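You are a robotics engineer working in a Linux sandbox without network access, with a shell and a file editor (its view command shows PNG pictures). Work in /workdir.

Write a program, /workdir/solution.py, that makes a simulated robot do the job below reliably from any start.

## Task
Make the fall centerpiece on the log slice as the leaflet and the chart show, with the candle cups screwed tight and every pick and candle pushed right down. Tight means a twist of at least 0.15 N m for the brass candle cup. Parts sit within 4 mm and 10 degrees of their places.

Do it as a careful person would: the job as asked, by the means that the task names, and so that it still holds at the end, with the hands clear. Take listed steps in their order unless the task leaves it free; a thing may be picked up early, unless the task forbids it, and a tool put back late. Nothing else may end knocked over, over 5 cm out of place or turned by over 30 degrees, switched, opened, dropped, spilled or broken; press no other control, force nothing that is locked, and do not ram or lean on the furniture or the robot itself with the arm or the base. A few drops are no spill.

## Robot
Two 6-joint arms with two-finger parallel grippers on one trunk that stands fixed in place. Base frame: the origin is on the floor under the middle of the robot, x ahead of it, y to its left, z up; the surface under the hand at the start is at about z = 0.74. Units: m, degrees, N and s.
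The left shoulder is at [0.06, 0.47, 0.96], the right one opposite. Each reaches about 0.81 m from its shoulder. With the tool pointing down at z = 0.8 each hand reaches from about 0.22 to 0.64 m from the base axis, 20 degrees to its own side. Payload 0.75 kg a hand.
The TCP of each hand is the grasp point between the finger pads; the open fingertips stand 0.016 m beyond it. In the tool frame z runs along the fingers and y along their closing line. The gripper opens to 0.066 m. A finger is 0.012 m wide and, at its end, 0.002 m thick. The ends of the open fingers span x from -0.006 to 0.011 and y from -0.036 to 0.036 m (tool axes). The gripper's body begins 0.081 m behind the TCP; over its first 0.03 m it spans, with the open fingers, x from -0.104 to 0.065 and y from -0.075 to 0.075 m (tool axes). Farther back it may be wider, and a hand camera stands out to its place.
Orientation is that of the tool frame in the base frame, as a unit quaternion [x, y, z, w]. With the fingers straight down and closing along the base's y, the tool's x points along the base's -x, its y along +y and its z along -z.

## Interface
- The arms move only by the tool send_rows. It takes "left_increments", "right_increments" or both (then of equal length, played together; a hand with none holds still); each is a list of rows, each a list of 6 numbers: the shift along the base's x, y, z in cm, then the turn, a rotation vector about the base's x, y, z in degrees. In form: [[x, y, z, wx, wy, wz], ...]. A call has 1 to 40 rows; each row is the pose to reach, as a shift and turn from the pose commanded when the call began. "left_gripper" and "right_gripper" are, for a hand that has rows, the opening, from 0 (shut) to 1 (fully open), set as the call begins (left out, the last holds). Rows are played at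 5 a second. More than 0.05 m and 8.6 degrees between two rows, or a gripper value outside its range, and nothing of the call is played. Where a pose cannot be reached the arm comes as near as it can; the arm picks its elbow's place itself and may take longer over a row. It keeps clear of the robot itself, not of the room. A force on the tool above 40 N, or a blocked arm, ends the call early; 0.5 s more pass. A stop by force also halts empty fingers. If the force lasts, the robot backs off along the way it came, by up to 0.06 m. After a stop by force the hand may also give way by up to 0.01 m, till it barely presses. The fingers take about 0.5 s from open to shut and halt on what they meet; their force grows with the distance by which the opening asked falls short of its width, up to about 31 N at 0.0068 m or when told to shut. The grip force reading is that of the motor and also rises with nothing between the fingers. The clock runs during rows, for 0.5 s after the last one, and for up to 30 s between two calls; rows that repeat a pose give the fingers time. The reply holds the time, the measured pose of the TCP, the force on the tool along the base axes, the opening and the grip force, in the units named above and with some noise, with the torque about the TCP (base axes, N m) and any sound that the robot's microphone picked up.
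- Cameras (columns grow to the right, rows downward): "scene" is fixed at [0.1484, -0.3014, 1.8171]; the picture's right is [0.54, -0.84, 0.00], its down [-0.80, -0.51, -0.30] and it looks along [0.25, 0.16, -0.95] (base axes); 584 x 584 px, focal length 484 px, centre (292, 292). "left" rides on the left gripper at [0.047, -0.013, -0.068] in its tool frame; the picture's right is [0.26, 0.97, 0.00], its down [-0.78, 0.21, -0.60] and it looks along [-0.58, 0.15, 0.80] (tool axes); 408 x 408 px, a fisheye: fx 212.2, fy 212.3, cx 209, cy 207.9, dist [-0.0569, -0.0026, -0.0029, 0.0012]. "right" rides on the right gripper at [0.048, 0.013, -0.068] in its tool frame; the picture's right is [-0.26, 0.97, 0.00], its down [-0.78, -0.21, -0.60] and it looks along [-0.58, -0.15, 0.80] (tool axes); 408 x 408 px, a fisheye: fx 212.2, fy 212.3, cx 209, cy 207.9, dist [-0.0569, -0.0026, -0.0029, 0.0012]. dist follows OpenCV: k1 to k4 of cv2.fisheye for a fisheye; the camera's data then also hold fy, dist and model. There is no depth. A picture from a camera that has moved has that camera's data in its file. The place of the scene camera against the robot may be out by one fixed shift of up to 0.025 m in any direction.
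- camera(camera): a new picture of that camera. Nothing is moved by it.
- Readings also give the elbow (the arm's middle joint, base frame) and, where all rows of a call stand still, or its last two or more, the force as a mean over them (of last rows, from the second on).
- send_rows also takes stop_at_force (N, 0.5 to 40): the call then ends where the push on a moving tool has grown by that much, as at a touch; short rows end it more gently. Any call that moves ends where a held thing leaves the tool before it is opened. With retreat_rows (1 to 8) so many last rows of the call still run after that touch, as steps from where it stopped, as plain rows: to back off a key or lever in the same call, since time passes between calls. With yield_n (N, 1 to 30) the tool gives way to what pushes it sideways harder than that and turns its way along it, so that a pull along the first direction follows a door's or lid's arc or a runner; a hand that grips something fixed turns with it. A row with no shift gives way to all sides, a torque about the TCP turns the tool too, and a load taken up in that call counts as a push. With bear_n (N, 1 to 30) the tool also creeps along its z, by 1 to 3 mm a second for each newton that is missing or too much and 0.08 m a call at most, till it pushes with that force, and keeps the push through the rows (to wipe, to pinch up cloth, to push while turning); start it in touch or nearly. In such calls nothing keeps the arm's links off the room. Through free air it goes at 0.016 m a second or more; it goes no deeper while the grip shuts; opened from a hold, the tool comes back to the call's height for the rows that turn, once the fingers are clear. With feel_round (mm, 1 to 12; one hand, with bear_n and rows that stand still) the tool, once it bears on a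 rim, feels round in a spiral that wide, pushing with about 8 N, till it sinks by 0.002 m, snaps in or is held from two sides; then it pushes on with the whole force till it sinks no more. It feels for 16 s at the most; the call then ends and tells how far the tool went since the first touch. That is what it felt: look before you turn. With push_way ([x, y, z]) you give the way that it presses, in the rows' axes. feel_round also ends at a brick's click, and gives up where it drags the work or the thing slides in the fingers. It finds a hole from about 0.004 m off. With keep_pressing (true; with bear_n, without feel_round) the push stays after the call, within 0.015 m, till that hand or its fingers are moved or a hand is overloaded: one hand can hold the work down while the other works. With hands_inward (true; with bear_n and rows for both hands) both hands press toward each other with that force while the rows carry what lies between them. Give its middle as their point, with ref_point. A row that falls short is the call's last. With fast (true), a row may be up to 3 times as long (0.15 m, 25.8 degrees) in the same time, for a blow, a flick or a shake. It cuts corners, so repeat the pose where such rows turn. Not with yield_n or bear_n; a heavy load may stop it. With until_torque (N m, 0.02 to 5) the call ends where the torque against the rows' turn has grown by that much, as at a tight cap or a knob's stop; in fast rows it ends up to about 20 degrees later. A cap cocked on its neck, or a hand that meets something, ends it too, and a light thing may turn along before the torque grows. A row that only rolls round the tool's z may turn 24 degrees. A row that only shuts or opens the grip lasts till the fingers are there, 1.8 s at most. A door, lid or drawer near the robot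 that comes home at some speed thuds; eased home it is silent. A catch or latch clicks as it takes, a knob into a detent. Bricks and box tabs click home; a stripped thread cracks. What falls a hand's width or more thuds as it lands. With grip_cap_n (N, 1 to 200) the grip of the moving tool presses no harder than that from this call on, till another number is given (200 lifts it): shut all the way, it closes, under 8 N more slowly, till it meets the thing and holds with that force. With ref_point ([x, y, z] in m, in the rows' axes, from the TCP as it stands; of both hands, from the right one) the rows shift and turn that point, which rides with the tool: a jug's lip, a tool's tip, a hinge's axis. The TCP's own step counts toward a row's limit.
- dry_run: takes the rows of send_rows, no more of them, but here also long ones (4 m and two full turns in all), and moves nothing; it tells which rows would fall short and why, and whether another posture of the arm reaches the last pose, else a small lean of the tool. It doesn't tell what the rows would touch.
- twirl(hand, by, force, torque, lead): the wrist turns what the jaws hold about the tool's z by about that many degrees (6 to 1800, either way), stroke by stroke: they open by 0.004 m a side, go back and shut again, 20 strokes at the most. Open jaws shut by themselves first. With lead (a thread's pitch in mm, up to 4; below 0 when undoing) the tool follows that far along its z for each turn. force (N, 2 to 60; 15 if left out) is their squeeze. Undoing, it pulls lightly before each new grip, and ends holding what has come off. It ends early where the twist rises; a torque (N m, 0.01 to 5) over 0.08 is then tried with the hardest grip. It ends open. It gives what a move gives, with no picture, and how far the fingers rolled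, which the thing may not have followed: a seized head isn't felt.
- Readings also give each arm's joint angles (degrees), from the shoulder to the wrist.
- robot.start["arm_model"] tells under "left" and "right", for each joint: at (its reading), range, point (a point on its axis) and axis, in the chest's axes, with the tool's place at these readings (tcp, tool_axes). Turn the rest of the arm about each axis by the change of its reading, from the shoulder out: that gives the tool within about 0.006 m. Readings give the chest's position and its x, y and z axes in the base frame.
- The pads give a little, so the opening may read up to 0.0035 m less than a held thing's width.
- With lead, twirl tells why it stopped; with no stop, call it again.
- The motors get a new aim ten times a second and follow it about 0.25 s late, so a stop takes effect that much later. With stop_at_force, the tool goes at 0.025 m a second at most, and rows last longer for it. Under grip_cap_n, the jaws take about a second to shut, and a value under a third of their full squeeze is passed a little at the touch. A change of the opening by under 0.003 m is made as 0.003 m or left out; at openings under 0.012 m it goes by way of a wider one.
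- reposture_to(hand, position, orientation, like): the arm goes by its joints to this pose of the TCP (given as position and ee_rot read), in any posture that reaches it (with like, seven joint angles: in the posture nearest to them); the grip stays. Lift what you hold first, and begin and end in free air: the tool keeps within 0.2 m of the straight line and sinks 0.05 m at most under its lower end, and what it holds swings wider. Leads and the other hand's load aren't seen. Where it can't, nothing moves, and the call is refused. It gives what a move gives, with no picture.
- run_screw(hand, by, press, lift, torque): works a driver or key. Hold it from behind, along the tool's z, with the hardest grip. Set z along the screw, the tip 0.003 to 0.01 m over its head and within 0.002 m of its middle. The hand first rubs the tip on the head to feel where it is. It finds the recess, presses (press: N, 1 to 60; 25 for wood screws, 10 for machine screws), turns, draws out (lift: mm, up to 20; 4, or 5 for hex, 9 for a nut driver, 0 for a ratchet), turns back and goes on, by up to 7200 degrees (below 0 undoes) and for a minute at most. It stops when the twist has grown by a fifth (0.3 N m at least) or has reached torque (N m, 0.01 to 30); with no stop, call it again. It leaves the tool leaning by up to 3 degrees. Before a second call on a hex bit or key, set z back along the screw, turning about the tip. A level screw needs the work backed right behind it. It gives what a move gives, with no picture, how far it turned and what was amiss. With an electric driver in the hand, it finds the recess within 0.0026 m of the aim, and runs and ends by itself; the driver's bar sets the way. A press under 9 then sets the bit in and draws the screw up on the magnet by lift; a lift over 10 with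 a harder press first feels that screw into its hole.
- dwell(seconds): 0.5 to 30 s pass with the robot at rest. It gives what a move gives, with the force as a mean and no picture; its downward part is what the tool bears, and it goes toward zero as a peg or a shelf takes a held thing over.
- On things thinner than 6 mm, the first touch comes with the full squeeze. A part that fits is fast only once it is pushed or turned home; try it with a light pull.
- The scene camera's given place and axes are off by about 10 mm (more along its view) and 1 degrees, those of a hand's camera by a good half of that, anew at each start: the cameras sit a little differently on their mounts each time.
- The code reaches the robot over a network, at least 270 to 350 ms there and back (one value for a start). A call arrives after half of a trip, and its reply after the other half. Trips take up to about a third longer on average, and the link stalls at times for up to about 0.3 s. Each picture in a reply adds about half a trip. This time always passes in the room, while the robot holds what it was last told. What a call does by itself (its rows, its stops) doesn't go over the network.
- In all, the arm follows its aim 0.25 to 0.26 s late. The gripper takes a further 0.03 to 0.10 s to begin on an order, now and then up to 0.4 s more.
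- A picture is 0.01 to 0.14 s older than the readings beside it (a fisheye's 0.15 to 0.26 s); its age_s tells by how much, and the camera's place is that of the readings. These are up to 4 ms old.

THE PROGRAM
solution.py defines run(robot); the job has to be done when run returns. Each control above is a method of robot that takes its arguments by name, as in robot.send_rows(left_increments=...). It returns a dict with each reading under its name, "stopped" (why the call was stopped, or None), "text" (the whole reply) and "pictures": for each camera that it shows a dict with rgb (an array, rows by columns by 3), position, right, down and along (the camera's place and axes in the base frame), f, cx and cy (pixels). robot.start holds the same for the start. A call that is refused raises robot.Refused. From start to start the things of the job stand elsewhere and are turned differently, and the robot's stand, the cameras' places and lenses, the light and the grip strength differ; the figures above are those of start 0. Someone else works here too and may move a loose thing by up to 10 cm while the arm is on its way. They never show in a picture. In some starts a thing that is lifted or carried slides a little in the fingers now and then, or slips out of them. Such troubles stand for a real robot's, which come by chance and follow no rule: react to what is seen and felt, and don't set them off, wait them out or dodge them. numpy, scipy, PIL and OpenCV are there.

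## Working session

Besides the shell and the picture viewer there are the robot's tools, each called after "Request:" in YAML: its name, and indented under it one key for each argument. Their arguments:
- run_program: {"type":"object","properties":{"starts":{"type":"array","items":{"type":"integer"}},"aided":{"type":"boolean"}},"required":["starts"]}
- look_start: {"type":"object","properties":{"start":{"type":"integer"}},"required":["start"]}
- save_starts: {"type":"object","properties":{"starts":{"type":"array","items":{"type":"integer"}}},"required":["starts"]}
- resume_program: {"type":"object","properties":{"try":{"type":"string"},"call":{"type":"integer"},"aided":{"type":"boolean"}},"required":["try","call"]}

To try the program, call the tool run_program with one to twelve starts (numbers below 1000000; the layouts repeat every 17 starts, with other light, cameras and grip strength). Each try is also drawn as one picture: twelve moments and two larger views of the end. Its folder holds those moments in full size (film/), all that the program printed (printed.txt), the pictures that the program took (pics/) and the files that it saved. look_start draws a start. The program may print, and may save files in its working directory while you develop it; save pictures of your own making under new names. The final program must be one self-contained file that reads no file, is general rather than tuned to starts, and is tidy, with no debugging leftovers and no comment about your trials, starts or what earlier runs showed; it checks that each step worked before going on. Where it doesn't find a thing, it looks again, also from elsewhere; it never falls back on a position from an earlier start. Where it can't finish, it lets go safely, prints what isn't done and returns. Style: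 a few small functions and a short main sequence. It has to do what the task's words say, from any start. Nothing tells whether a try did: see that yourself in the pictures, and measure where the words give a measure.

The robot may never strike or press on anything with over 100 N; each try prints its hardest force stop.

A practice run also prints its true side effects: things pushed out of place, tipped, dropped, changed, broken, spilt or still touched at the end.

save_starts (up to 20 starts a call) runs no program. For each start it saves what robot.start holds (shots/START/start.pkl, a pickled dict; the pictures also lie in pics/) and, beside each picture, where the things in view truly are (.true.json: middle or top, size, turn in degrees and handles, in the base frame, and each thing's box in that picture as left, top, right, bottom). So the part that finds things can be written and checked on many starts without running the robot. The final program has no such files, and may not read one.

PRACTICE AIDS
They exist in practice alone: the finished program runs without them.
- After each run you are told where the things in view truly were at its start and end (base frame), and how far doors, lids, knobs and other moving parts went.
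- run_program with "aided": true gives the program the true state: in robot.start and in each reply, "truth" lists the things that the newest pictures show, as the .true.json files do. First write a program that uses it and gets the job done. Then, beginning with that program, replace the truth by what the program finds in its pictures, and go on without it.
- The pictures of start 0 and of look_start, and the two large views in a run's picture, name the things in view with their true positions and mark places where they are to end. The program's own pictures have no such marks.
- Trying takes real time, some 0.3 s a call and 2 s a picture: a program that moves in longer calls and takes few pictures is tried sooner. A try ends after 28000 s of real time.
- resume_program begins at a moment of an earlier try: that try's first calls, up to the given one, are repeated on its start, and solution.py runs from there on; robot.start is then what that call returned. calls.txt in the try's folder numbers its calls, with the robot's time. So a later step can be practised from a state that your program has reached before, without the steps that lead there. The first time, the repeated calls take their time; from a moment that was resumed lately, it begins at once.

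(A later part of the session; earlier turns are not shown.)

```bash
cd /workdir && cat src/g_plan.py src/h_handle.py
```

```text
# ---------------------------------------------------- the table, and planning

LEANS = (-35, -25, -15, -7, 0, 7, 14, 21, 27, 32, 37, 42, 50, 60)
REGRIP, HALT, HOPELESS = 12, 12, 60  # costs, on a scale where a millimetre too near to something counts 1


class Seat:
    """Where a part belongs: its mouth in the log's frame, and how deep the part's tip goes in."""

    def __init__(self, kind, mouth, depth):
        self.kind, self.mouth, self.depth = kind, np.array(mouth), depth


class Scene:
    """What is known of the table: the log, the parts, their seats, and whatever else is in the way."""

    def __init__(self, log):
        self.log, self.parts, self.bad_grasps = log, [], []
        chart = 2 * (WHITE_ROSE, PUMPKIN, CONE, RED_ROSE, PUMPKIN, HYDRANGEA)
        seats = [Seat(kind, hole, 0.02) for kind, hole in zip((SIGN,) + chart, HOLES)]
        seats += [Seat(CUP, stud + 0.008 * UP, 0.0045) for stud in STUDS]
        seats += [Seat(CANDLE, stud + 0.033 * UP, 0.0205) for stud in STUDS]
        self.seats = sorted(seats, key=lambda seat: (KINDS.index(seat.kind), -round(seat.mouth[0], 3), seat.mouth[1]))

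    def update(self, parts, relief):
        self.parts = parts
        log = self.log
        self.back = max([log[0, 3] + 0.18] + [part.centre[0] + 0.05 for part in parts])
        self.corner, self.step, heights = relief
        cells = self.corner[:2] + self.step * np.moveaxis(np.indices(heights.shape), 0, -1)
        heights = np.where(norm(cells - log[:2, 3]) < 0.185, TABLE_Z, ndimage.grey_erosion(heights, 3))
        for part in parts:
            in_rack = part.tilt < 10 and part.kind is not CUP
            near = norm(cells - part.centre[:2]) < (0.055 if in_rack else 0.04)
            heights[near] = np.minimum(heights[near], RACK_Z if in_rack else TABLE_Z)
        free = TABLE_Z + self.step * np.arange(40) > (heights - 1.0 * (heights < TABLE_Z + 0.008))[..., None]
        self.room = np.float32(self.step * (ndimage.distance_transform_edt(free) - ndimage.distance_transform_edt(~free)))

    def seated(self, seat, spin=90):
        """The pose of a part in its seat."""
        return self.log @ pose(seat.mouth + (seat.kind.tip[2] - seat.depth) * UP, hand_turn(spin))

    def move_log(self, log):
        for part in self.parts:
            if part.seat:
                part.T = log @ inverse(self.log) @ part.T
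        self.log = log

    def clearance(self, points, skip=None):
        """How far each set of points (the last axis but one) stays from everything."""
        x, z = points[..., 0], points[..., 2]
        cell = np.clip(np.rint((points - self.corner) / self.step).astype(int), 0, np.array(self.room.shape) - 1)
        gaps = [z - TABLE_Z + 0.005, self.room[cell[..., 0], cell[..., 1], cell[..., 2]] + 0.002,
                np.maximum(z - LOG_Z + 0.005, norm(points[..., :2] - self.log[:2, 3]) - LOG_RADIUS),
                np.maximum(self.back + 0.47 * (z - TABLE_Z) - x, z - 1.0)]
        gap = np.min(gaps, 0)
        for part in self.parts:
            near = norm(points - part.centre) < 0.1
            if part is not skip and near.any():
                for shape in (part.kind.head, part.kind.foot):
                    gap[near] = np.minimum(gap[near], distance_to(shape, part.T, points[near]))
        return gap.min(-1)


def finger_points(opening, levels=(14, 8, 0, -10, -20, -32, -45, -62), across=3):
    """Points on the fingers, in the tool's frame; the opening and the levels along z are in mm."""
    z, half_width, thickness = (-45, -20, 0, 8, 14), (27, 18, 10, 9, 7), (28, 20, 10, 4, 2)
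    return np.vstack([block(np.linspace(-1, 1, across) * np.interp(level, z, half_width),
                            side * (opening / 2 + np.linspace(0, np.interp(level, z, thickness), across - 1)), level)
                      for level in levels for side in (-1, 1)])


@lru_cache(maxsize=None)
def hand_points(*openings):
    """Points on the hand, in the tool's frame, with the fingers at these openings in mm."""
    rail = block((-22, 0, 22), np.linspace(-78, 78, 10), (-100, -78))
    cameras = block((30, 48, 65), np.linspace(-32, 32, 5), (-100, -85, -70))
    mount = block(np.linspace(-115, -40, 5), (-30, -10, 10, 30), (-140, -98))
    wrist = solid(*[(z, 40) for z in (-125, -160, -200)])[::2]
    return np.vstack([finger_points(opening) for opening in openings] + [rail, cameras, mount, wrist])


def opening_for(kind, hold, spare=0):
    """The opening, in mm, that a part held so takes up, and some to spare."""
    return min(round(1000 * np.ptp(apply(hold, kind.head)[:, 1])) + spare, 66)


def awkwardness(arm, T, rise):
    """The cost of a posture from which the hand has to rise; infinite beyond reach."""
    q = reach(arm.hand, T)
    if q is None or reach(arm.hand, shifted(T, rise * UP)) is None:
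        return np.inf
    lean = angle(T[:3, 2], -UP)
    strain = np.maximum(0, [40, 32, -100] - np.degrees([q[2], q[4], -abs(q[3])])) @ [0.1, 0.3, 0.1]
    if T[0, 3] < 0.34:
        x, _, z = apply(forward(arm.hand, q - joint_error(q, arm.model)), [0, 0, -0.09])
        strain += 2000 * max(0, 0.008 - 0.67 * (x - 0.24) - 0.74 * (z - 0.85))  # the robot's frame at the table's edge
    return strain + 0.1 * lean + 0.01 * max(0, lean - 25) ** 2


def crowding(gap):
    """The cost of coming this near to something."""
    return np.maximum(0, 9 - 1000 * gap) + 4 * np.maximum(0, 2 - 1000 * gap)


def pose_costs(scene, arm, part, poses, holds, spare, rise):
    """The cost of each pose for a hand that holds the part so, or opens round it."""
    costs = np.array([awkwardness(arm, T, rise) for T in poses])
    fit = np.flatnonzero(np.isfinite(costs))
    if len(fit):
        points = [apply(poses[i], hand_points(*(opening_for(part.kind, holds[i], s) for s in (spare, 0)))) for i in fit]
        costs[fit] += crowding(scene.clearance(np.array(points), part))
    return costs


def gap_round(kind, hold, opening, way=UP):
    """How near the hand comes to a part as it slides over it along `way`, a direction in the tool's axes."""
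    points = np.vstack([hand_points(opening) - back * way for back in (0, 0.01)])
    return min(distance_to(shape, hold, points).min() for shape in (kind.head, kind.foot))


def grasps(scene, arm, part):
    """Ways to grip a part where it is, the best first: (cost, the tool's pose)."""
    kind = part.kind
    first = heading_of(part.T[:3, 0] if part.tilt < 8 else part.axis)
    poses = [pose(part.centre + 0.003 * UP * kind.is_pick, hand_turn(first + heading, lean))
             for heading in range(0, 360, 90 if kind is SIGN else 15) for lean in LEANS]
    holds = [inverse(T) @ part.T for T in poses]
    costs = pose_costs(scene, arm, part, poses, holds, 18, 0.04)
    for i in np.flatnonzero(costs < HOPELESS):
        costs[i] += (20 if kind.is_pick else 600) * holds[i][1, 2] ** 2
        costs[i] += crowding(gap_round(kind, holds[i], opening_for(kind, holds[i], 18), -poses[i][2, :3]) + 0.004)
        costs[i] += 10 * sum(norm(bad[:3, 3] - part.centre) < 0.02 and angle(poses[i][:3, 0], bad[:3, 0]) < 25
                             for bad in scene.bad_grasps)
    return [(costs[i], poses[i]) for i in np.argsort(costs) if costs[i] < HOPELESS]


def placing(scene, arm, part, hold, seat):
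    """The best way to seat a part that is held so: (cost, the tool's pose)."""
    poses = [scene.seated(seat, spin) @ inverse(hold) for spin in ([90] if part.kind is SIGN else range(0, 360, 10))]
    costs = pose_costs(scene, arm, part, poses, [hold] * len(poses), 8, seat.depth + 0.02)
    return costs.min(), poses[costs.argmin()]


def upright_holds(kind):
    return [inverse(pose([0, 0, -0.003 * kind.is_pick], rot_z(spin) @ rot_y(-np.radians(lean))))
            for lean in LEANS for spin in ((0, np.pi) if kind is SIGN else (0,))]


def best_hold(scene, arm, part, seat):
    """The hold from which a part is best seated: (cost, hold)."""
    return min(((placing(scene, arm, part, hold, seat)[0], hold) for hold in upright_holds(part.kind)),
               key=lambda option: option[0])


def plan_move(scene, arm, part, seat):
    """The best grasp for taking a part to a seat with one arm, regripped on the way if need be: (cost, pose)."""
    options = grasps(scene, arm, part)
    if not options:
        return np.inf, None
    least = best_hold(scene, arm, part, seat)[0]
    best, known = (options[0][0] + least + REGRIP + HOPELESS * (part.kind in (CUP, CANDLE)), options[0][1]), {}
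    for cost, T in options:
        if cost + least >= best[0]:
            break
        hold = inverse(T) @ part.T
        key = tuple(np.rint(20 * hold[:3, 1:3] if part.kind is SIGN else 20 * hold[:3, 2]).ravel())
        if key not in known:
            known[key] = placing(scene, arm, part, hold, seat)[0]
        if cost + known[key] < best[0]:
            best = (cost + known[key], T)
    return best


def halts(scene, seat):
    """Free places on the log where one hand can leave a part for the other."""
    if seat.kind is CUP:
        return [Seat(CUP, point, 0.0) for point in ring(0.09, [-90, -45, 0, 45, 90])]
    alike = [s for s in scene.seats if s.kind is seat.kind or s.kind.is_pick and seat.kind.is_pick]
    return [Seat(seat.kind, s.mouth, s.depth) for s in alike if s is not seat
            and all(norm(part.centre - scene.seated(s)[:3, 3]) > 0.03 for part in scene.parts if part.kind is not CUP)]


def plan(scene, arms, part, seat):
    """Which arm takes a part next, by what grasp and where to: to its seat, or to a halt on the way."""
    options = [plan_move(scene, arm, part, seat) + (arm, seat) for arm in arms]
    near, far = sorted(arms, key=lambda arm: norm(part.centre - shoulder(arm.hand)))
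    if min(option[0] for option in options) > HALT:
        def remoteness(halt):
            return max(norm(scene.seated(halt)[:3, 3] - shoulder(arm.hand)) for arm in arms)

        for halt in sorted(halts(scene, seat), key=remoteness)[:3]:
            cost, grasp = plan_move(scene, near, part, halt)
            now, part.T = part.T, scene.seated(halt)
            onward = min(plan_move(scene, arm, part, seat)[0] for arm in (far, near))
            part.T = now
            options.append((cost + HALT + onward, grasp, near, halt))
    cost, grasp, arm, goal = min(options, key=lambda option: option[0])
    if cost > 2 * HOPELESS:
        raise Trouble("no way to take the %s to its place" % part.kind.name)
    note("plan", part.kind.name, arm.hand, "halt" * (goal is not seat), np.round([o[0] for o in options], 1))
    return arm, grasp, goal
# ------------------------------------------------- taking and holding parts

def travel(scene, arm, T, load=(), **options):
    """Goes up, over and down to a pose, or as near as it can; `load`: points of what the hand holds."""
    cloud = np.vstack([hand_points(round(1000 * arm.width)), np.reshape(load, (-1, 3))])
    top = height = max(apply(part.T, part.kind.head)[:, 2].max() for part in scene.parts) + 0.02

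    def raised(T, height):
        q = within_reach(arm, T, T[2, 3] + height - apply(T, cloud)[:, 2].min())
        if q is None:
            raise Trouble("the way is out of reach")
        return q

    for _ in range(4):
        start, end = raised(arm.tool, height), raised(T, height)
        dip = top - min(apply(forward(arm.hand, q), cloud)[:, 2].min() for q in np.linspace(start, end, 12))
        if dip < 0.005:
            break
        height += dip
    moved = np.abs(start - arm.joints).max() < 0.01 or arm.line(forward(arm.hand, start), step=0.02)
    if not (moved and arm.swing(end, **options) and arm.line(forward(arm.hand, raised(T, 0)), step=0.015, rest=3)):
        raise Trouble("the arm was stopped on its way")


def displacement(part, view):
    """How far a picture shows a part to be from where it is thought, level; None if it isn't there."""
    kind = part.kind
    hidden = solid((50, 12), (79, 12)) if kind is CANDLE else None
    T, likeness = fit_solids([Patch(view, part.centre, 0.07 if kind is CANDLE else 0.045)],
                             [(kind.colour, kind.head, hidden)], part.T)
    sight = unit(T[:3, 3] - view.T[:3, 3])
    change = T[:3, 3] - part.centre
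    change -= sight * change[2] / sight[2]
    note("  there: likeness %.2f change" % likeness, (1000 * change).round(1))
    return change if likeness > 0.4 and norm(change) < 0.008 else None


def reach_for(scene, arm, part, grasp):
    """Brings the open fingers down round a part, after a last look at it; gives its pose in the tool's frame."""
    hold = inverse(grasp) @ part.T
    park(arm.other)
    travel(scene, arm, shifted(grasp, 0.075 * UP), opening=opening_for(part.kind, hold, 18) / 1000, grip_cap_n=200)
    change = displacement(part, arm.look())
    if change is None:
        raise Trouble("the %s is not where it was" % part.kind.name)
    part.T, grasp = shifted(part.T, change), shifted(grasp, change)
    arm.line(shifted(grasp, 0.04 * UP))
    if not arm.line(shifted(grasp, 0.008 * UP), step=0.006, stop_at_force=12) or \
            arm.lower(np.zeros(3), grasp[:3, 3], force=8) > grasp[2, 3] + 0.004:
        scene.bad_grasps.append(grasp)
        st(arm, "  met")
        raise Trouble("the fingers met something beside the %s" % part.kind.name)
    return inverse(arm.tool) @ part.T


def take(scene, arm, part, grasp):
    """Grips a part and lifts it out."""
    hold = reach_for(scene, arm, part, grasp)
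    st(arm, "  at part")
    arm.grip(0, part.kind.squeeze)
    st(arm, "  gripped")
    part.arm, part.hold, part.seat = arm, shifted(hold, [0, -hold[1, 3], 0]), None
    free = arm.line(shifted(arm.tool, 0.04 * UP), step=0.005, stop_at_force=25)
    st(arm, "  lifted")
    note("  pre", (1e3 * hold[:3, 3]).round(1), hold[:3, 2].round(3))
    if not free:
        part.arm = None
        raise Trouble("the %s is stuck" % part.kind.name)
    if not holding(arm, part.kind):
        scene.bad_grasps.append(grasp)
    check_held(part)


def holding(arm, kind):
    return arm.width > (0.002 if kind is SIGN else 0.008)


def check_held(part):
    if not holding(part.arm, part.kind):
        part.arm = None
        raise Trouble("the %s is not in the fingers" % part.kind.name)


def measure(scene, part):
    """Shows a held part to the other hand's camera from all round, to learn just how it is held."""
    arm, watcher, kind = part.arm, part.arm.other, part.kind
    foot = apply(part.hold, kind.tip - [0, 0, 0.01])
    places = [at_station(arm, roll * np.sign(arm.joints[5]), foot) for roll in (140, 70, 0, -70, -140)]
    park(watcher)
    travel(scene, arm, backed(places[0], 0.08), apply(part.hold, kind.body))
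    check_held(part)
    watcher.swing(backward(watcher.hand, at_station(watcher, None, [0.02, 0, 0.075])), rest=3, opening=0.066)
    background, patches = watcher.look(), []
    for T in places:
        arm.swing(backward(arm.hand, T), rest=3)
        check_held(part)
        patch, empty = (Patch(view, foot, 0.055 if kind is CANDLE else 0.038, arm.tool, 72)
                        for view in (watcher.look(), background))
        patch.leave_out(empty, [kind.foot_colour, kind.colour] if kind is SIGN else [kind.foot_colour])
        patches.append(patch)
    keep(patches, kind, part.hold)
    part.hold = fit_hold(patches, kind, part.hold)


def fit_hold(patches, kind, hold):
    """The pose in the hand that the patches show; the one assumed so far if they don't show it well."""
    start, turns = hold, (5, 5, 0)
    pieces = {CUP: [("gold", kind.body, None), ("hollow", solid((23, 3)), None)],
              SIGN: [("wood", kind.foot, kind.head), ("slate", kind.head, kind.foot)],
              CANDLE: [("gold", kind.foot, solid((0, 13), (25, 13)))]}.get(kind)
    if kind.is_pick:
        ways = directions(3000)
        way, _ = stem_direction(patches, kind, hold[:3, 3], ways[angle(ways, hold[:3, 2]) < 60])
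        start, turns = pointed(hold, way), (15, 15, 0)
        pieces = [("green", kind.foot, np.vstack([1.1 * kind.head, solid((1000 * kind.tip[2] - 19, 9))]))]
    fitted, likeness = fit_solids(patches, pieces, start, turns, (0.003, 0.0015, 0.0008), shift=0.005, slack=0.002)
    note("  hold: likeness %.2f centre" % likeness, (1000 * fitted[:3, 3]).round(1), "tip", (1000 * apply(fitted, kind.tip)).round(1), "axis", fitted[:3, 2].round(3))
    return fitted if likeness > 0.3 else hold


def let_go(part):
    arm, part.arm = part.arm, None
    arm.grip(opening_for(part.kind, part.hold, 8) / 1000)
    arm.line(shifted(arm.tool, 0.04 * UP), step=0.006)


def set_down(scene, part):
    """Lays a held part on a free spot of the table."""
    arm, body = part.arm, apply(part.hold, part.kind.body)
    park(arm.other)
    poses = [pose([x, y * SIDE[arm.hand], TABLE_Z + max(body[:, 2].max(), 0.02)], hand_turn(heading))
             for x in np.arange(0.26, 0.55, 0.03) for y in np.arange(0.1, 0.7, 0.03) for heading in (0, 90)]
    poses = [T for T in poses if awkwardness(arm, T, 0.06) < 3]
    round_it = solid((0, 40), (0, 60), (0, 0)) + 0.04 * UP
    T = poses[scene.clearance(np.array([np.r_[T[:2, 3], TABLE_Z] + round_it for T in poses]), part).argmax()]
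    travel(scene, arm, shifted(T, 0.025 * UP), body)
    arm.lower(np.zeros(3), T[:3, 3] - 0.01 * UP, force=4)
    let_go(part)
```

```bash
cd /workdir && cat src/i_regrip.py src/j_insert.py src/k_main.py dev/kit.py dev/hd.py solution.py
```

```text
# ------------------------------------------- turning a part, from hand to hand

def stem_holds(kind):
    """Holds on the end of a part's stem, from below and aslant."""
    turns = [rot_z(np.radians(spin)) @ rot_y(np.radians(180 - slant))
             for spin in range(0, 360, 180 if kind is SIGN else 20) for slant in (-80, -65, -50, -35, 35, 50, 65, 80)]
    return [inverse(pose(kind.tip - [0, 0, 0.007 + kind.foot[:, 1].max() / 2] - 0.009 * R[:, 2], R)) for R in turns]


def gap_between(hold, opening, other_hold, other_opening):
    """How near two hands come to each other on one part."""
    relative = hold @ inverse(other_hold)
    fingers = [finger_points(width, range(14, -30, -4), 5) for width in (opening, other_opening)]
    bodies = [hand_points(width) for width in (opening, other_opening)]
    rear = bodies[0][:, 2] < -0.04
    return min(cdist(fingers[0], apply(relative, fingers[1])).min(),
               cdist(bodies[0][rear], apply(relative, bodies[1])).min() - 0.02)


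def meetings(kind, giver, hold, opening, wanted, taker_opening):
    """Ways to pass a part to the other hand in one of the wanted holds, the best first:
    (cost, the giver's pose, the taker's hold)."""
    options, over = [], np.array([0, -SIDE[giver.hand], 0])
    for other in wanted:
        a, b = hold[2, :3], other[2, :3]
        if not 100 < angle(a, b) < 155:
            continue
        R = np.c_[over, -UP, np.cross(over, -UP)] @ np.array([unit(a - b), unit(a + b), unit(np.cross(a, b))])
        for yaw in (0, 0.3, -0.3):
            T = pose(STATION - 0.05 * UP, rot_z(yaw) @ R)
            if all(reach(arm.hand, backed(T @ inverse(h), by)) is not None
                   for arm, h in ((giver, hold), (giver.other, other)) for by in (0, 0.09)):
                cost = crowding(gap_between(hold, opening, other, taker_opening)) + 0.05 * abs(angle(a, b) - 115)
                cost += crowding(gap_round(kind, other, taker_opening) + 0.004)
                options.append((cost, T @ inverse(hold), other))
                break
    return sorted(options, key=lambda option: option[0])


def linked(arm, other):
    """Whether both hands hold one thing: the other hand then follows a small tug."""
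    before, change = other.tool, np.linalg.solve(jacobian(arm.hand, arm.joints, arm.tool[:3, 3]),
                                                 np.r_[0.006 * unit(-arm.tool[:3, 2] * [1, 1, 0]), 0, 0, 0])
    arm.nudge(change, rest=3)
    followed = norm(other.tool[:3, 3] - before[:3, 3])
    st(arm, "  tug %.2f" % (1000 * followed))
    st(other, "      ")
    arm.nudge(-change)
    return followed > 0.0005


def hand_over(part, place, wanted, opening, squeeze):
    """The other hand takes the part in the wanted hold, and the first lets go and draws back."""
    giver, taker = part.arm, part.arm.other
    taker.line(backed(taker.tool, 0.05))
    giver.swing(backward(giver.hand, place), rest=3)
    grasp = giver.tool @ part.hold @ inverse(wanted)
    arrived = taker.swing(backward(taker.hand, backed(grasp, 0.09)), opening=opening / 1000, grip_cap_n=200) and \
        taker.line(backed(grasp, 0.025), step=0.008) and taker.line(grasp, step=0.003, rest=2) and taker.line(grasp, rest=2)
    st(taker, "  taker off %s" % (1000 * (inverse(grasp) @ taker.tool)[:3, 3]).round(1))
    if arrived:
        taker.grip(0, squeeze)
    st(taker, "  taker shut")
    if not (arrived and linked(taker, giver)):
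        taker.grip(opening / 1000)
        taker.line(backed(taker.tool, 0.08))
        raise Trouble("the %s could not be passed from hand to hand" % part.kind.name)
    hold = inverse(taker.tool) @ giver.tool @ part.hold
    giver.grip(min(giver.width + 0.018, 0.066))
    part.arm, part.hold = taker, hold
    giver.line(backed(giver.tool, 0.08), step=0.006)


def regrip(part, hold):
    """Changes the hold on a part: the other hand has it by the stem meanwhile."""
    arm, kind = part.arm, part.kind
    narrow = round(2000 * kind.foot[:, 1].max()) + 14
    before, after = opening_for(kind, part.hold, 14), opening_for(kind, hold, 18)
    wanted = [hold @ pose([0, 0, 0], rot_z(spin)) for spin in np.radians([0] if kind is SIGN else range(0, 360, 20))]
    options = [(first[0] + second[0], first, second)
               for first in meetings(kind, arm, part.hold, before, stem_holds(kind), narrow)[:8]
               for second in meetings(kind, arm.other, first[2], narrow, wanted, after)[:1]]
    if not options:
        raise Trouble("the %s can't be turned in the hands" % kind.name)
    _, first, second = min(options, key=lambda option: option[0])
    note("  regrip", first[0], second[0])
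    hand_over(part, *first[1:], narrow, 30)
    hand_over(part, *second[1:], after, kind.squeeze)
# ------------------------------------------------------------- seating parts

POKES = np.vstack([np.zeros(3), ring(0.0014, [0, 120, 240]), ring(0.0022, [60, 180, 300]), ring(0.003, [0, 120, 240])])


def sight_holes(scene, view, point):
    """Corrects the log's pose by the holes in a picture, chiefly by those near a point."""
    spots = apply(inverse(scene.log), view.on_level(dark_spots(view.rgb), LOG_Z))
    gaps = cdist(HOLES, spots) if len(spots) else np.ones((len(HOLES), 1))
    seen = gaps.min(1) < 0.01
    if not seen.any():
        return False
    holes, spots = HOLES[seen], spots[gaps.argmin(1)[seen]]
    trust = 1 / (0.0003 + 0.01 * norm(holes - point))[:, None]
    x = least_squares(lambda x: np.r_[(trust * (holes @ rot_z(x[2]).T + np.r_[x[:2], 0] - spots)).ravel(), x * [100, 100, 30]],
                      np.zeros(3), loss="soft_l1").x
    note("  holes", np.flatnonzero(seen), (1000 * x).round(1))
    scene.move_log(scene.log @ pose(np.r_[x[:2], 0], rot_z(x[2])))
    return True


def sight_seat(scene, part, seat):
    """Corrects the log's pose by a look at the seat from the hand that holds the part."""
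    view = part.arm.look()
    if seat.kind is not CANDLE:
        return sight_holes(scene, view, seat.mouth)
    cup = scene.log @ pose(seat.mouth * [1, 1, 0] + CUP.tip[2] * UP, hand_turn(0))
    candle = apply(inverse(cup) @ part.arm.tool @ part.hold, 1.1 * CANDLE.body)
    T, likeness = fit_solids([Patch(view, cup[:3, 3], 0.035, count=64)], [("gold", CUP.head, candle)], cup,
                             shift=(0.005, 0.005, 0), edges=(0.003, 0.001))
    note("  cup", likeness, 1000 * (T - cup)[:3, 3])
    if likeness > 0.4:
        scene.move_log(shifted(scene.log, T[:3, 3] - cup[:3, 3]))
    return likeness > 0.4


def enter(arm, tip, mouth, depth):
    """Lets the tip down into a mouth, feeling round for it if it misses."""
    for offset in POKES:
        low = arm.lower(tip, mouth + offset - (depth + 0.002) * UP)
        st(arm, "  poke %s" % (1000 * (apply(arm.tool, tip) - mouth)).round(1))
        if not mouth[2] - depth + 0.003 < low < mouth[2] + 0.007:
            return low < mouth[2]
        arm.line(shifted(arm.tool, (mouth[2] + 0.009 - low) * UP), step=0.004)
    return False


def insert(scene, part, seat):
    """Puts a held part into its seat and pushes it right down. False if it didn't go in; it is then lifted clear."""
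    arm, kind, tip = part.arm, part.kind, apply(part.hold, part.kind.tip)
    in_log = inverse(scene.log) @ placing(scene, arm, part, part.hold, seat)[1]
    T = scene.log @ in_log
    aside = 0.022 * unit(T[:3, 0] * [1, 1, 0]) * (part.hold[0, 2] < 0.3)
    park(arm.other)
    travel(scene, arm, shifted(T, (seat.depth + 0.04) * UP - aside), apply(part.hold, kind.body))
    check_held(part)
    if not sight_seat(scene, part, seat):
        raise Trouble("the place for the %s is not to be seen" % kind.name)
    T, mouth = scene.log @ in_log, apply(scene.log, seat.mouth)
    near = all(arm.line(shifted(T, (seat.depth + gap) * UP), step=0.005, stop_at_force=14) for gap in (0.02, 0.012))
    if near and enter(arm, tip, mouth, min(seat.depth, 0.01)):
        low = arm.lower(tip, np.r_[apply(arm.tool, tip)[:2], mouth[2] - seat.depth - 0.008], force=kind.push)
        st(arm, "  pushed %s" % (1000 * (apply(arm.tool, tip) - mouth)).round(1))
        check_held(part)
        if low < mouth[2] - seat.depth + 0.005:
            return True
    arm.line(shifted(arm.tool, 0.035 * UP), step=0.005)
    return False


def move(scene, part, arm, grasp, seat):
    """Takes a part, learns how it is held, turns it in the hands if need be, and leaves it in a seat."""
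    take(scene, arm, part, grasp)
    for _ in range(5):
        measure(scene, part)
        least, better = best_hold(scene, arm, part, seat)
        if placing(scene, arm, part, part.hold, seat)[0] > least + REGRIP:
            regrip(part, better)
        elif insert(scene, part, seat):
            part.T, part.seat = scene.seated(seat), seat
            let_go(part)
            if displacement(part, arm.look()) is None:
                part.seat = None
                raise Trouble("the %s did not stay in its place" % part.kind.name)
            return
    raise Trouble("the %s does not go into its place" % part.kind.name)


# ------------------------------------------------------------- screwing cups

TIGHT = 0.16  # N m as the wrist reads it at rest, after a higher peak at which the fingers slip
STRIDE = 6  # degrees a row


def best_stroke(scene, arms, cup):
    """The arm, and the poses in which it turns a cup clockwise, as far as it can in one grip."""
    options = []
    for arm in arms:
        for lean in LEANS[2:-3]:
            poses = [pose(cup.centre, hand_turn(heading, lean)) for heading in range(360, -360, -STRIDE)]
            costs = pose_costs(scene, arm, cup, poses, [inverse(T) @ cup.T for T in poses], 14, 0.03)
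            first = 0
            for i, T in enumerate(poses):
                if costs[i] > 10:
                    first = i + 1
                elif i > first and np.abs(backward(arm.hand, T) - backward(arm.hand, poses[i - 1])).max() > 0.3:
                    first = i
                elif 4 < i - first < 45:
                    options.append((costs[first:i + 1].max() + 40 / (i - first), arm, poses[first:i + 1]))
    if not options:
        raise Trouble("no hand can turn the candle cup")
    return min(options, key=lambda option: option[0])[1:]


def twist(arm):
    """The torque that the hand puts on what it holds, clockwise as seen from the wrist."""
    return -np.dot(arm.reply[arm.hand + "_ft_torque"], arm.tool[:3, 2])


def is_tight(arm, path):
    """Creeps along the start of a stroke, and tells whether the cup holds against it."""
    creep, twists = path[0] + np.outer(np.arange(8) / 4, path[1] - path[0]), []
    for step in zip(creep, creep[1:]):
        arm.follow(step)
        twists.append(twist(arm))
    st(arm, "  creep %s" % np.round(twists, 2))
    return np.mean(twists[2:]) > TIGHT


def screw(scene, arms, cup):
    """Turns a cup down its stud stroke by stroke, with the hardest grip, till it is tight.
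    If it only spins, it is not on the thread, and counts as loose again."""
    arm, poses = best_stroke(scene, arms, cup)
    stroke = [inverse(cup.T) @ T for T in poses]
    note("  screw", arm.hand, len(poses), angle(poses[0][:3, 2], -UP))
    reach_for(scene, arm, cup, poses[0])
    turned = stops = 0
    while turned < 6 * 360:
        sunk = np.minimum(turned + STRIDE * np.arange(len(stroke)), 1050) / 300000
        path = np.array([backward(arm.hand, shifted(cup.T @ T, -UP * down)) for T, down in zip(stroke, sunk)])
        arm.grip(0)
        st(arm, "  grip")
        if not holding(arm, CUP):
            raise Trouble("the candle cup is not in the fingers")
        if stops and is_tight(arm, path) or stops > 2:
            cup.T = shifted(cup.T, UP * (LOG_Z + CUP.tip[2] - cup.centre[2]))
            break
        free = arm.follow(path, until_torque=0.12) and twist(arm) < TIGHT
        row = max(1, norm(path - arm.joints).argmin())
        turned, stops = turned + STRIDE * row, 0 if free else 1 + stops * (row < 10)
        st(arm, "  stroke to %d twist %.2f" % (turned, twist(arm)))
        arm.grip(0.042)
        arm.follow(path[row::-1], rest=2)
    else:
        cup.seat = None
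    arm.grip(0.042)
    arm.line(shifted(arm.tool, 0.04 * UP), step=0.006)
# ------------------------------------------------------------ the whole job

def survey(scene, arms):
    """Looks over the whole table: finds the parts that are not yet in their seats, and what is in the way."""
    views = []
    for arm in arms:
        park(arm)
        park(arm.other)
        views += sweep(arm, scene.log)
    follow_log(scene, views)
    parts = [part for part in scene.parts if part.seat]
    found = [part for kind in KINDS for part in spot_parts(views, scene.log, kind)]
    for part in sorted(found, key=lambda part: -part.likeness):
        if sum(p.kind is part.kind for p in parts) < part.kind.count and not any(overlap(part, p) for p in parts):
            part.seat = seat_of(scene, part)
            parts.append(part)
    scene.update(parts, relief(views, scene.log))
    saved(scene, arms, views)


def follow_log(scene, views):
    """Takes up the log's new place if its holes show that it has been moved."""
    found = [search_log(view, scene.log) + (view,) for view in good_views(views, scene.log[:3, 3], 5)]
    log, holes, _, view = max(found, key=lambda match: len(match[1]))
    note("  log", len(holes), None if log is None else 1000 * (flat(log) - scene.log)[:2, 3])
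    if len(holes) >= 5 and norm(apply(flat(log), HOLES) - apply(scene.log, HOLES)).max() > 0.006:
        scene.move_log(flat(log))
        sight_holes(scene, view, np.zeros(3))


def seat_of(scene, part):
    """The seat that a part is found to sit in, if any."""
    for seat in scene.seats:
        if seat.kind is part.kind and part.tilt < 10 and norm(part.centre - scene.seated(seat)[:3, 3]) < 0.004:
            return seat
    return None


def overlap(a, b):
    return min(distance_to(shape, b.T, a.centre) for shape in (b.kind.head, b.kind.foot)) < 0.006


def part_for(scene, seat):
    """The part for a seat: one that is on the log already, or else its share from right to left."""
    parts = [part for part in scene.parts if part.kind is seat.kind and (part.seat is seat or part.seat not in scene.seats)]
    if not parts:
        raise Trouble("a %s is not to be seen" % seat.kind.name)
    on_log = [part for part in parts if norm((part.centre - scene.log[:3, 3])[:2]) < LOG_RADIUS]
    if on_log:
        return min(on_log, key=lambda part: norm(part.centre - scene.seated(seat)[:3, 3]))
    seats = [s for s in scene.seats if s.kind is seat.kind and all(part.seat is not s for part in scene.parts)]
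    rank = sum(s.mouth[1] < seat.mouth[1] for s in seats)
    return sorted(parts, key=lambda part: part.centre[1])[min(rank, len(parts) - 1)]


def free_hands(scene, arms):
    """Lays down whatever is held and draws both arms back."""
    for part in scene.parts:
        if part.arm:
            set_down(scene, part)
    for arm in arms:
        if arm.tool[2, 3] < 0.9:
            arm.grip(arm.width + 0.008)
        park(arm)


def fill(scene, arms, seat):
    """Gets a part into this seat; after any trouble it looks the table over and begins again."""
    for _ in range(6):
        try:
            part = part_for(scene, seat)
            if part.seat is not seat:
                move(scene, part, *plan(scene, arms, part, seat))
            if part.seat is seat and part.kind is CUP:
                screw(scene, arms, part)
            if part.seat is seat:
                done(scene, arms, part)
                return
        except Trouble as trouble:
            print("Looking again, as %s." % trouble)
            note("TROUBLE", trouble)
            free_hands(scene, arms)
            survey(scene, arms)
    raise Trouble("a %s could not be put in its place" % seat.kind.name)


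def run(robot):
    arms = right, left = Arm(robot, "right"), Arm(robot, "left")
    right.other, left.other = left, right
    scene = Scene(calibrate(arms))
    survey(scene, arms)
    for seat in scene.seats:
        fill(scene, arms, seat)
    free_hands(scene, arms)
"""development glue: loads the source parts, records every call"""
import glob,pickle,time,numpy as np
np.set_printoptions(precision=4,suppress=True,linewidth=170)
NOTE=[None]
def note(*a):
    if NOTE[0] is None: print(*a)
    else: print(*a,file=NOTE[0],flush=True)
for _f in sorted(glob.glob('/workdir/src/*.py')): exec(compile(open(_f).read(),_f,'exec'))
class Tap:
    def __init__(s,robot):
        s._r=robot; s.start=robot.start; s.Refused=robot.Refused; s.n=0; s.log=[]; s.truth=robot.start.get('truth'); NOTE[0]=open('notes.txt','w')
    def __getattr__(s,name):
        def f(**k):
            r=getattr(s._r,name)(**k); s.n+=name!='dry_run' or 1
            if r.get('stopped'): note('   [%d stopped: %s]'%(s.n,r['stopped']))
            s.log.append((name,k,{a:b for a,b in r.items() if a!='pictures'}))
            if r.get('truth'): s.truth=r['truth']
            return r
        return f
    def save(s): pickle.dump((s.start,s.log),open('log.pkl','wb'))
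def make_arms(robot):
    L,R=Arm(robot,'left'),Arm(robot,'right'); L.other,R.other=R,L; return L,R
def extra(r):
    return ' | '.join(l for l in r['text'].split('\n') if not l.startswith(('left_','right_','chest','time_s','left joints','right joints')))
def resume(robot,path):
    robot=Tap(robot); L,R=make_arms(robot); s=pickle.load(open(path,'rb')); L.model,R.model=s[:2]
    return robot,L,R,s[2]
def snap(arm,name):
    v=arm.look(); cv2.imwrite(name+'.png',v.rgb[...,::-1]); return v
def st(arm,tag='',pt=(0,0,0)):
    note(tag,'p',(apply(arm.tool,pt)*1e3).round(1),'tilt %.1f'%angle(arm.tool[:3,2],-UP),'F',arm.force,'Tq',arm.reply[arm.hand+'_ft_torque'],'w',arm.width,arm.reply[arm.hand+'_grip_force'],extra(arm.reply))
def save_views(views,path):
    pickle.dump([dict(hand=v.arm.hand,white=v.arm.white,hands=v.hands,q=v.q,rgb=v.rgb,focal=v.focal,centre=v.centre,dist=v.dist,tool=v.tool,T=v.T,told=v.told) for v in views],open(path,'wb'))
def load_views(path):
    import types
    out=[]; arms={}
    for d in pickle.load(open(path,'rb')):
        v=View.__new__(View); v.__dict__.update(d); out.append(v)
        v.arm=arms.setdefault(d['hand'],types.SimpleNamespace(hand=d['hand'],white=d.get('white')))
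        if 'hands' not in d: v.hands=[(v.tool,0.066)]
    for a in arms.values():
        if a.white is None: a.white=table_grey([v for v in out if v.arm is a])
    return out
def ortho(v,x0,x1,y0,y1,z,res=0.001):
    xs=np.arange(x1,x0,-res); ys=np.arange(y1,y0,-res)
    P=np.zeros((len(xs),len(ys),3)); P[...,0]=xs[:,None]; P[...,1]=ys[None]; P[...,2]=z
    px=v.project(P).astype(np.float32)
    return cv2.remap(v.rgb,px[...,0],px[...,1],cv2.INTER_CUBIC)[...,::-1].copy()
def crop(v,p,half=0.04,n=300,up=UP):
    d=unit(p-v.T[:3,3]); a=np.cross(d,up)
    if norm(a)<0.2: a=np.cross(d,[1,0,0])
    a=unit(a); b=np.cross(d,a); s=np.linspace(-half,half,n)
    P=p+s[None,:,None]*a+s[:,None,None]*b
    px=v.project(P).astype(np.float32)
    return cv2.remap(v.rgb,px[...,0],px[...,1],cv2.INTER_CUBIC)[...,::-1].copy()
def sheet(ims,cols,path='/tmp/m.png'):
    ims=list(ims)+[np.zeros_like(ims[0])]*(-len(ims)%cols)
    cv2.imwrite(path,np.vstack([np.hstack(ims[i:i+cols]) for i in range(0,len(ims),cols)]))
KK=np.array([73,285,244,40,70,8.])
def cmdq(arm,q,n=3,**o):
    A,B=forward(arm.hand,arm.aim),forward(arm.hand,q); row=np.r_[100*(B[:3,3]-A[:3,3]),np.degrees(turn_vector(B[:3,:3]@A[:3,:3].T))]
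    r=arm.rows([row/2]+[row]*n,**o); arm.aim=q; return r
def tru(robot,name,near):
    c=[t for t in robot.truth if name in t['name']]
    if not c: return None
    t=min(c,key=lambda t:norm(np.array(t['centre'])-near))
    return t if norm(np.array(t['centre'])-near)<0.05 else None
def trus(robot,name,near):
    t=tru(robot,name,near); return None if t is None else (t['centre'],t['tilt'],t['foot_top_z'])
SURVEYS=sorted(glob.glob('/workdir/runs/024_start*'))+['/workdir/runs/023_start%d'%i for i in (0,1,2,7)]
def run_truth(run):
    import os
    if os.path.exists(run+'/truth.pkl'): return pickle.load(open(run+'/truth.pkl','rb'))
    start,lg=pickle.load(open(run+'/log.pkl','rb')); out=[]
    for r in [start]+[c[2] for c in lg]:
        for t in r.get('truth') or []:
            if not any(u['name']==t['name'] and norm(np.subtract(u['centre'],t['centre']))<0.01 for u in out): out.append(t)
    pickle.dump(out,open(run+'/truth.pkl','wb')); return out
KEPT=[]
def keep(patches,kind,hold):
    KEPT.append(1); pickle.dump(([p.__dict__ for p in patches],kind.name,hold),open('patch%02d.pkl'%len(KEPT),'wb'))
def load_patches(path):
    ps,n,hold=pickle.load(open(path,'rb')); out=[]
    for d in ps: p=Patch.__new__(Patch); p.__dict__.update(d); out.append(p)
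    return out,{k.name:k for k in KINDS}[n],hold
def patch_image(p,shapes=(),n=200):
    t=p.tones.reshape(p.count,p.count,4); c=np.dstack([1-t[...,0]-t[...,1],t[...,1],t[...,0]])*3*t[...,2:3]*130
    c=c*(0.6+0.4*p.clear.reshape(p.count,p.count,1)); im=cv2.resize(c.clip(0,255).astype(np.uint8),(n,n),interpolation=cv2.INTER_CUBIC)
    for P in shapes:
        uv=((p.flat(P)+p.half)/p.step+0.5)*n/p.count-0.5; cv2.polylines(im,[(cv2.convexHull(np.float32(uv))*16).astype(np.int32)],True,(255,0,255),1,cv2.LINE_AA,4)
    return im
def resume_scene(robot,run):
    robot,L,R,log=resume(robot,run+'/state.pkl'); vs=load_views(run+'/views.pkl')
    for a in (L,R): a.white=[v for v in vs if v.arm.hand==a.hand][0].arm.white
    return robot,L,R,old_scene(run)
def old_scene(run):
    K={k.name:k for k in KINDS}; ps,r=pickle.load(open(run+'/parts.pkl','rb'))
    sc=Scene(pickle.load(open(run+'/state.pkl','rb'))[2]); sc.update([Part(K[n],T,l) for n,T,l in ps],r); return sc
RELIEF=[None]
def snapshot(scene,arms):
    n=arms[0].robot.n+OFFSET[0]
    seat=lambda s: None if s is None else scene.seats.index(s) if s in scene.seats else (s.mouth,s.depth)
    pickle.dump(dict(arms=[(a.model,a.white,a.aim) for a in arms],log=scene.log,bad=scene.bad_grasps,room=(scene.corner,scene.step,scene.room.astype(np.float16),scene.back),
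        parts=[(p.kind.name,p.T,p.likeness,seat(p.seat)) for p in scene.parts]),open('snap%04d.pkl'%n,'wb'))
    note('SNAP',n,'t=%.0f cpu=%.0f'%(arms[0].reply['time_s'],time.process_time()))
OFFSET=[0]
def restore(robot,path):
    d=pickle.load(open(path,'rb')); OFFSET[0]=int(path[-8:-4]); L,R=make_arms(robot); K={k.name:k for k in KINDS}
    for a,(m,w,aim) in zip((R,L),d['arms']): a.model,a.white,a.aim=m,w,aim
    sc=Scene(d['log']); sc.bad_grasps=d['bad']; sc.corner,sc.step,room,sc.back=d['room']; sc.room=room.astype(np.float32)
    for n,T,l,s in d['parts']:
        p=Part(K[n],T,l); p.seat=None if s is None else sc.seats[s] if isinstance(s,int) else Seat(K[n],*s); sc.parts.append(p)
    return sc,(R,L)
def saved(scene,arms,views):
    save_views(views,'views%04d.pkl'%(arms[0].robot.n+OFFSET[0]))
    note('survey',' '.join('%s%s:%d(%d,%d,%d)t%d'%(p.kind.name[:3],'*'*bool(p.seat),100*p.likeness,*(1000*p.centre),p.tilt) for p in scene.parts)); snapshot(scene,arms)
def done(scene,arms,part):
    r=arms[0].robot
    note('  DONE',part.kind.name,(1000*part.centre).round(),trus(r,part.kind.name.split()[-1],part.centre) if r.truth else ''); snapshot(scene,arms)
import sys; sys.path.insert(0,'/workdir/dev')
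from ed import sub
A,B,C,D,V,F,G,H,I,J,K=['/workdir/src/'+n for n in 'a_geometry.py b_arm.py c_log.py d_parts.py e_vision.py f_survey.py g_plan.py h_handle.py i_regrip.py j_insert.py k_main.py'.split()]
def between(p,a,b,new):
    s=open(p).read(); i=s.index(a); j=len(s) if b is None else s.index(b,i); open(p,'w').write(s[:i]+new+s[j:])
import sys,traceback; sys.path.insert(0,'/workdir/dev')
import kit
def run(robot):
    robot=kit.Tap(robot)
    try: kit.run(robot)
    except Exception: kit.note(traceback.format_exc()); print('EXC',traceback.format_exc()[-200:])
    finally: robot.save()
```

```bash
cd /workdir && cat cnotes.py && ls runs | tail -8 && python3 cnotes.py 032_start15 | cut -c1-330
```

```text
"""one line per move"""
import sys,re
for run in sys.argv[1].split(','):
  L=open('runs/%s/notes.txt'%run).read().split('\n'); out=''; a=int(sys.argv[2]) if len(sys.argv)>2 else 0; b=int(sys.argv[3]) if len(sys.argv)>3 else 10**6
  print('==',run)
  num=lambda s:[float(x) for x in re.findall(r'-?\d+\.?\d*',s)]
  for i,l in enumerate(L):
    if not a<=i<b: continue
    if l.startswith('plan'):
        if out: print(out)
        w=l[5:l.index('[')].replace('candle cup','cup').replace('right','R').replace('left','L').strip(); out='%d %s c%d'%(i,w,min(num(l[l.index('['):].replace('inf','999'))))
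    elif l.startswith('  there'):
        n=num(l); out+=' t%d/%d'%(100*n[0],round((n[1]**2+n[2]**2)**.5)) if n[0]<0.7 or (n[1]**2+n[2]**2)**.5>2.5 else ''
    elif l.startswith('  gripped'): out+=' w%.0f'%(1000*float(l.split(' w ')[1].split()[0]))
    elif l.startswith('  hold'): n=num(l); out+=' H%d(%d,%d,%d|%d)'%(100*n[0],*[round(x) for x in n[1:4]],__import__('math').degrees(__import__('math').acos(max(-1,min(1,n[9])))))
    elif l.startswith('  poke'): n=num(l); out+=' .' if n[2]>-1.5 and n[2]<5 else ' p(%.1f,%.1f,%.0f)'%tuple(n[:3])
    elif l.startswith('  pushed'): n=num(l); out+=' P%.0f'%n[2]
    elif l.startswith('  regrip'): out+=' REGRIP'
    elif l.startswith('  tug'): out+=' tug%.1f'%num(l)[0]
    elif l.startswith('  screw'): n=num(l); out+=' S%s%d/%d'%(l.split()[1][0],n[0],n[1])
    elif l.startswith('  stroke'): last=num(l)[0]
    elif l.startswith('  creep'): n=num(l[:l.index(']')]); out+=' creep%d:%.2f'%(last,sum(n[2:])/len(n[2:]))
    elif l.startswith('  cup '): n=num(l); out+=' cup%d(%.1f,%.1f)'%(100*n[0],n[1],n[2])
    elif l.startswith('  met'): out+=' MET'
    elif l.startswith('OUT OF'): out+=' OOR'
    elif 'stopped:' in l and 'torque' not in l: out+=' STOP'+l.split()[0][1:]
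    elif l.startswith('TROUBLE'): out+=' !!%d %s'%(i,l[8:].replace('the ','')[-28:])
    elif l.startswith('  DONE'): out+=' ok'
    elif l.startswith('SNAP'): out+=' #'+l.split()[1]
    elif l.startswith('  CHECK'): out+='\n'+l
  print(out)
031_start0
031_start13
031_start15
031_start9
032_start0
032_start13
032_start15
032_start9
== 032_start15
 #161
5 cup R c3 w27 H84(2,0,-3|19) p(-0.1,0.0,-2) P-2 Sr45/0 creep1074:0.26 ok #255
34 cup R c1 t0/1 !!36 ndle cup is not where it was #328
40 cup R c2 w27 H93(4,0,-4|12) . . . . . . . . . . H92(6,0,-4|17) . . . . . . . . . . H91(6,0,-4|17) . . . . . . . . . . H90(6,0,-4|19) . . . . . . . . . . H91(7,0,-3|22) . . . . . . . . . . !!111 p does not go into its place #1193
115 cup R c1 t93/3 w27 H94(2,0,-5|4) . . . . . . . . . . H94(3,0,-6|8) . . . . . . . . . . H93(5,0,-5|14) . . . . . . . . . . H91(6,0,-4|19) . . . . . . . . . . H87(6,0,-3|22) . . . . . . . . . . OOR !!187 p does not go into its place #2124
191 cup R c0 w27 H92(2,0,-5|2) . p(-0.8,0.3,-2) P-2 Sr45/0 creep1074:0.17 ok #2222
221 cup L c1 t91/3 w28 H83(2,1,-4|7) p(0.2,-1.2,-3) P-3 Sr45/0 creep1068:0.25 ok #2323
250 sign L c1 t81/5 w5 H80(2,0,-5|5) p(-0.5,-0.7,-12) P-18 t82/6 ok #2388
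264 pumpkin R c0 w41 H96(1,-1,-1|2) p(0.5,-0.1,-12) P-17 ok #2445
278 pumpkin L c4 w41 H96(0,-1,1|20) p(-0.5,-0.3,-12) P-18 ok #2510
292 pumpkin R c1 w40 H96(0,0,-2|5) p(0.0,0.2,-12) P-17 ok #2564
306 pumpkin L c17 w40 H80(0,0,4|129) REGRIP tug4.1 tug1.8 H96(0,1,5|3) p(0.3,-0.4,-12) P-17 ok #2668
331 red rose R c17 w33 H93(1,1,-3|85) REGRIP tug1.2 tug2.7 H95(-2,2,3|6) p(-0.5,0.7,-12) P-17 t91/4 ok #2769
356 red rose L c14 w40 H91(-2,1,4|29) p(-0.2,0.1,-12) P-18 t91/3 ok #2824
370 white rose R c0 w32 H93(-1,0,2|4) p(0.0,-0.2,-13) P-17 t72/6 ok #2879
384 white rose L c0 w40 H91(0,0,7|0) p(0.5,-0.9,-13) P-16 t71/4 ok #2938
398 hydrangea R c1 w33 H92(0,0,0|6) p(-0.9,-0.4,-12) P-17 t98/3 ok #2993
412 hydrangea L c9 w26 H91(-1,0,3|35) . . . p(0.5,2.6,-13) P-18 t99/3 ok #3114
429 pine cone R c0 w41 H97(1,-1,0|0) p(0.1,-0.1,-12) P-17 t60/4 ok #3172
443 pine cone L c0 w41 H96(0,-1,0|0) p(-0.6,-0.5,-14) P-17 t78/4 ok #3240
457 candle L c5 w20 H92(-1,1,-2|27) cup85(6.3,-0.6) p(-0.1,-0.9,-15) P-19 ok #3321
471 candle R c0 w20 H99(0,-1,-1|2) cup97(-0.7,1.0) . . p(1.5,-1.4,-12) P-18 ok #3411
487 candle L c2 w19 H91(0,0,-6|14) cup91(-1.3,-3.4) . p(-1.1,-0.3,-12) P-18 t76/4 ok #3491
```

```bash
cd /workdir && python3 cnotes.py 032_start0 | cut -c1-330; echo; python3 cnotes.py 032_start9 | cut -c1-330
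```

```text
== 032_start0
 #161
5 cup R c1 w28 H73(2,1,-1|5) p(0.2,1.0,-4) P-4 Sr45/0 creep1068:0.24 ok #256
34 cup R c20 w27 H74(-1,2,-1|9) . . . . . . . . . . H76(-2,2,-1|10) . . . . . . . . . . H75(-3,2,-2|9) . . . . . . . . . . H76(-2,3,-2|11) . . . . . . . . . . H68(-3,2,-3|16) . . . . . . . . . . !!105 p does not go into its place #1120
109 cup R c0 w27 H77(0,3,-2|6) . . p(-0.2,-2.1,-4) P-4 Sr45/0 creep1068:0.28 ok #1244
140 cup L c5 w27 H83(3,0,-2|29) . . . p(1.2,0.1,-3) P-3 Sr45/0 creep1068:0.31 ok #1403
172 sign L c1 t81/3 w5 H81(0,0,0|5) REGRIP tug2.3 tug1.8 H81(3,0,-1|6) p(-0.1,-0.8,-12) P-18 t60/13 !!195 gn did not stay in its place #1569 !!199 a sign is not to be seen #1635 !!203 a sign is not to be seen #1701 !!207 a sign is not to be seen #1767 !!211 a sign is not to be seen #1833 !!215 a sign is not to be seen #1899

== 032_start9
 #165
4 cup R c4 w27 H91(-2,-1,-1|25) . p(0.3,0.0,-2) P-2 Sr16/27 creep1050:0.30 ok #300
48 cup R c1 w27 H95(1,0,1|0) p(0.3,-0.1,-4) P-4 Sr45/0 creep876:0.08 STOP394 creep1116:0.17 ok #407
79 cup L c1 w27 H86(1,1,-3|8) p(-0.3,-0.0,-3) P-3 Sl18/14 creep1068:0.21 ok #519
120 sign L c1 t81/3 w5 H87(3,0,-1|5) p(-0.1,0.1,-13) P-18 ok #573
134 pumpkin R c2 w39 H96(0,-2,0|14) p(0.8,-0.4,-12) P-19 ok #637
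148 pumpkin L c5 w40 H95(0,-1,-1|24) p(-0.4,0.7,-15) P-18 ok #693
162 pumpkin R c2 w39 H96(1,0,-3|3) p(-0.5,-0.0,-12) P-19 ok #745
176 pumpkin L c0 w41 H96(0,-1,-1|0) p(0.3,-0.0,-12) P-18 ok #808
190 red rose R c22 t0/0 !!192 red rose is not where it was #881
196 red rose R c17 t92/4 w40 H95(2,0,-2|65) REGRIP tug1.9 tug1.7 H96(0,0,2|13) p(-0.7,-0.1,-12) P-19 t91/3 ok #984
221 red rose L c15 w39 H83(2,1,-2|68) REGRIP tug0.7 tug2.8 H88(0,-1,0|12) p(0.7,-0.3,-13) P-20 ok #1088
246 white rose R c0 w37 H97(2,0,1|3) p(-0.1,0.1,-12) P-19 t64/6 ok #1147
260 white rose L c0 w40 H90(4,1,3|5) p(0.4,0.5,-12) P-18 t62/3 ok #1202
274 hydrangea R c5 w27 H95(-5,0,4|25) p(-1.3,-1.3,-14) P-19 t96/4 ok #1273
288 hydrangea L c20 w27 H81(0,0,-1|42) REGRIP tug2.6 tug0.7 H86(2,0,1|45) REGRIP tug4.2 tug1.4 H83(0,0,-1|43) REGRIP tug3.5 tug0.6 H83(2,2,1|40) REGRIP tug2.8 tug2.9 H85(6,0,-1|40) REGRIP tug3.8 tug1.5 !!349 a does not go into its place #1564 !!353  hydrangea is not to be seen #1630 !!357  hydrangea is not to be seen #1696 !!361
```

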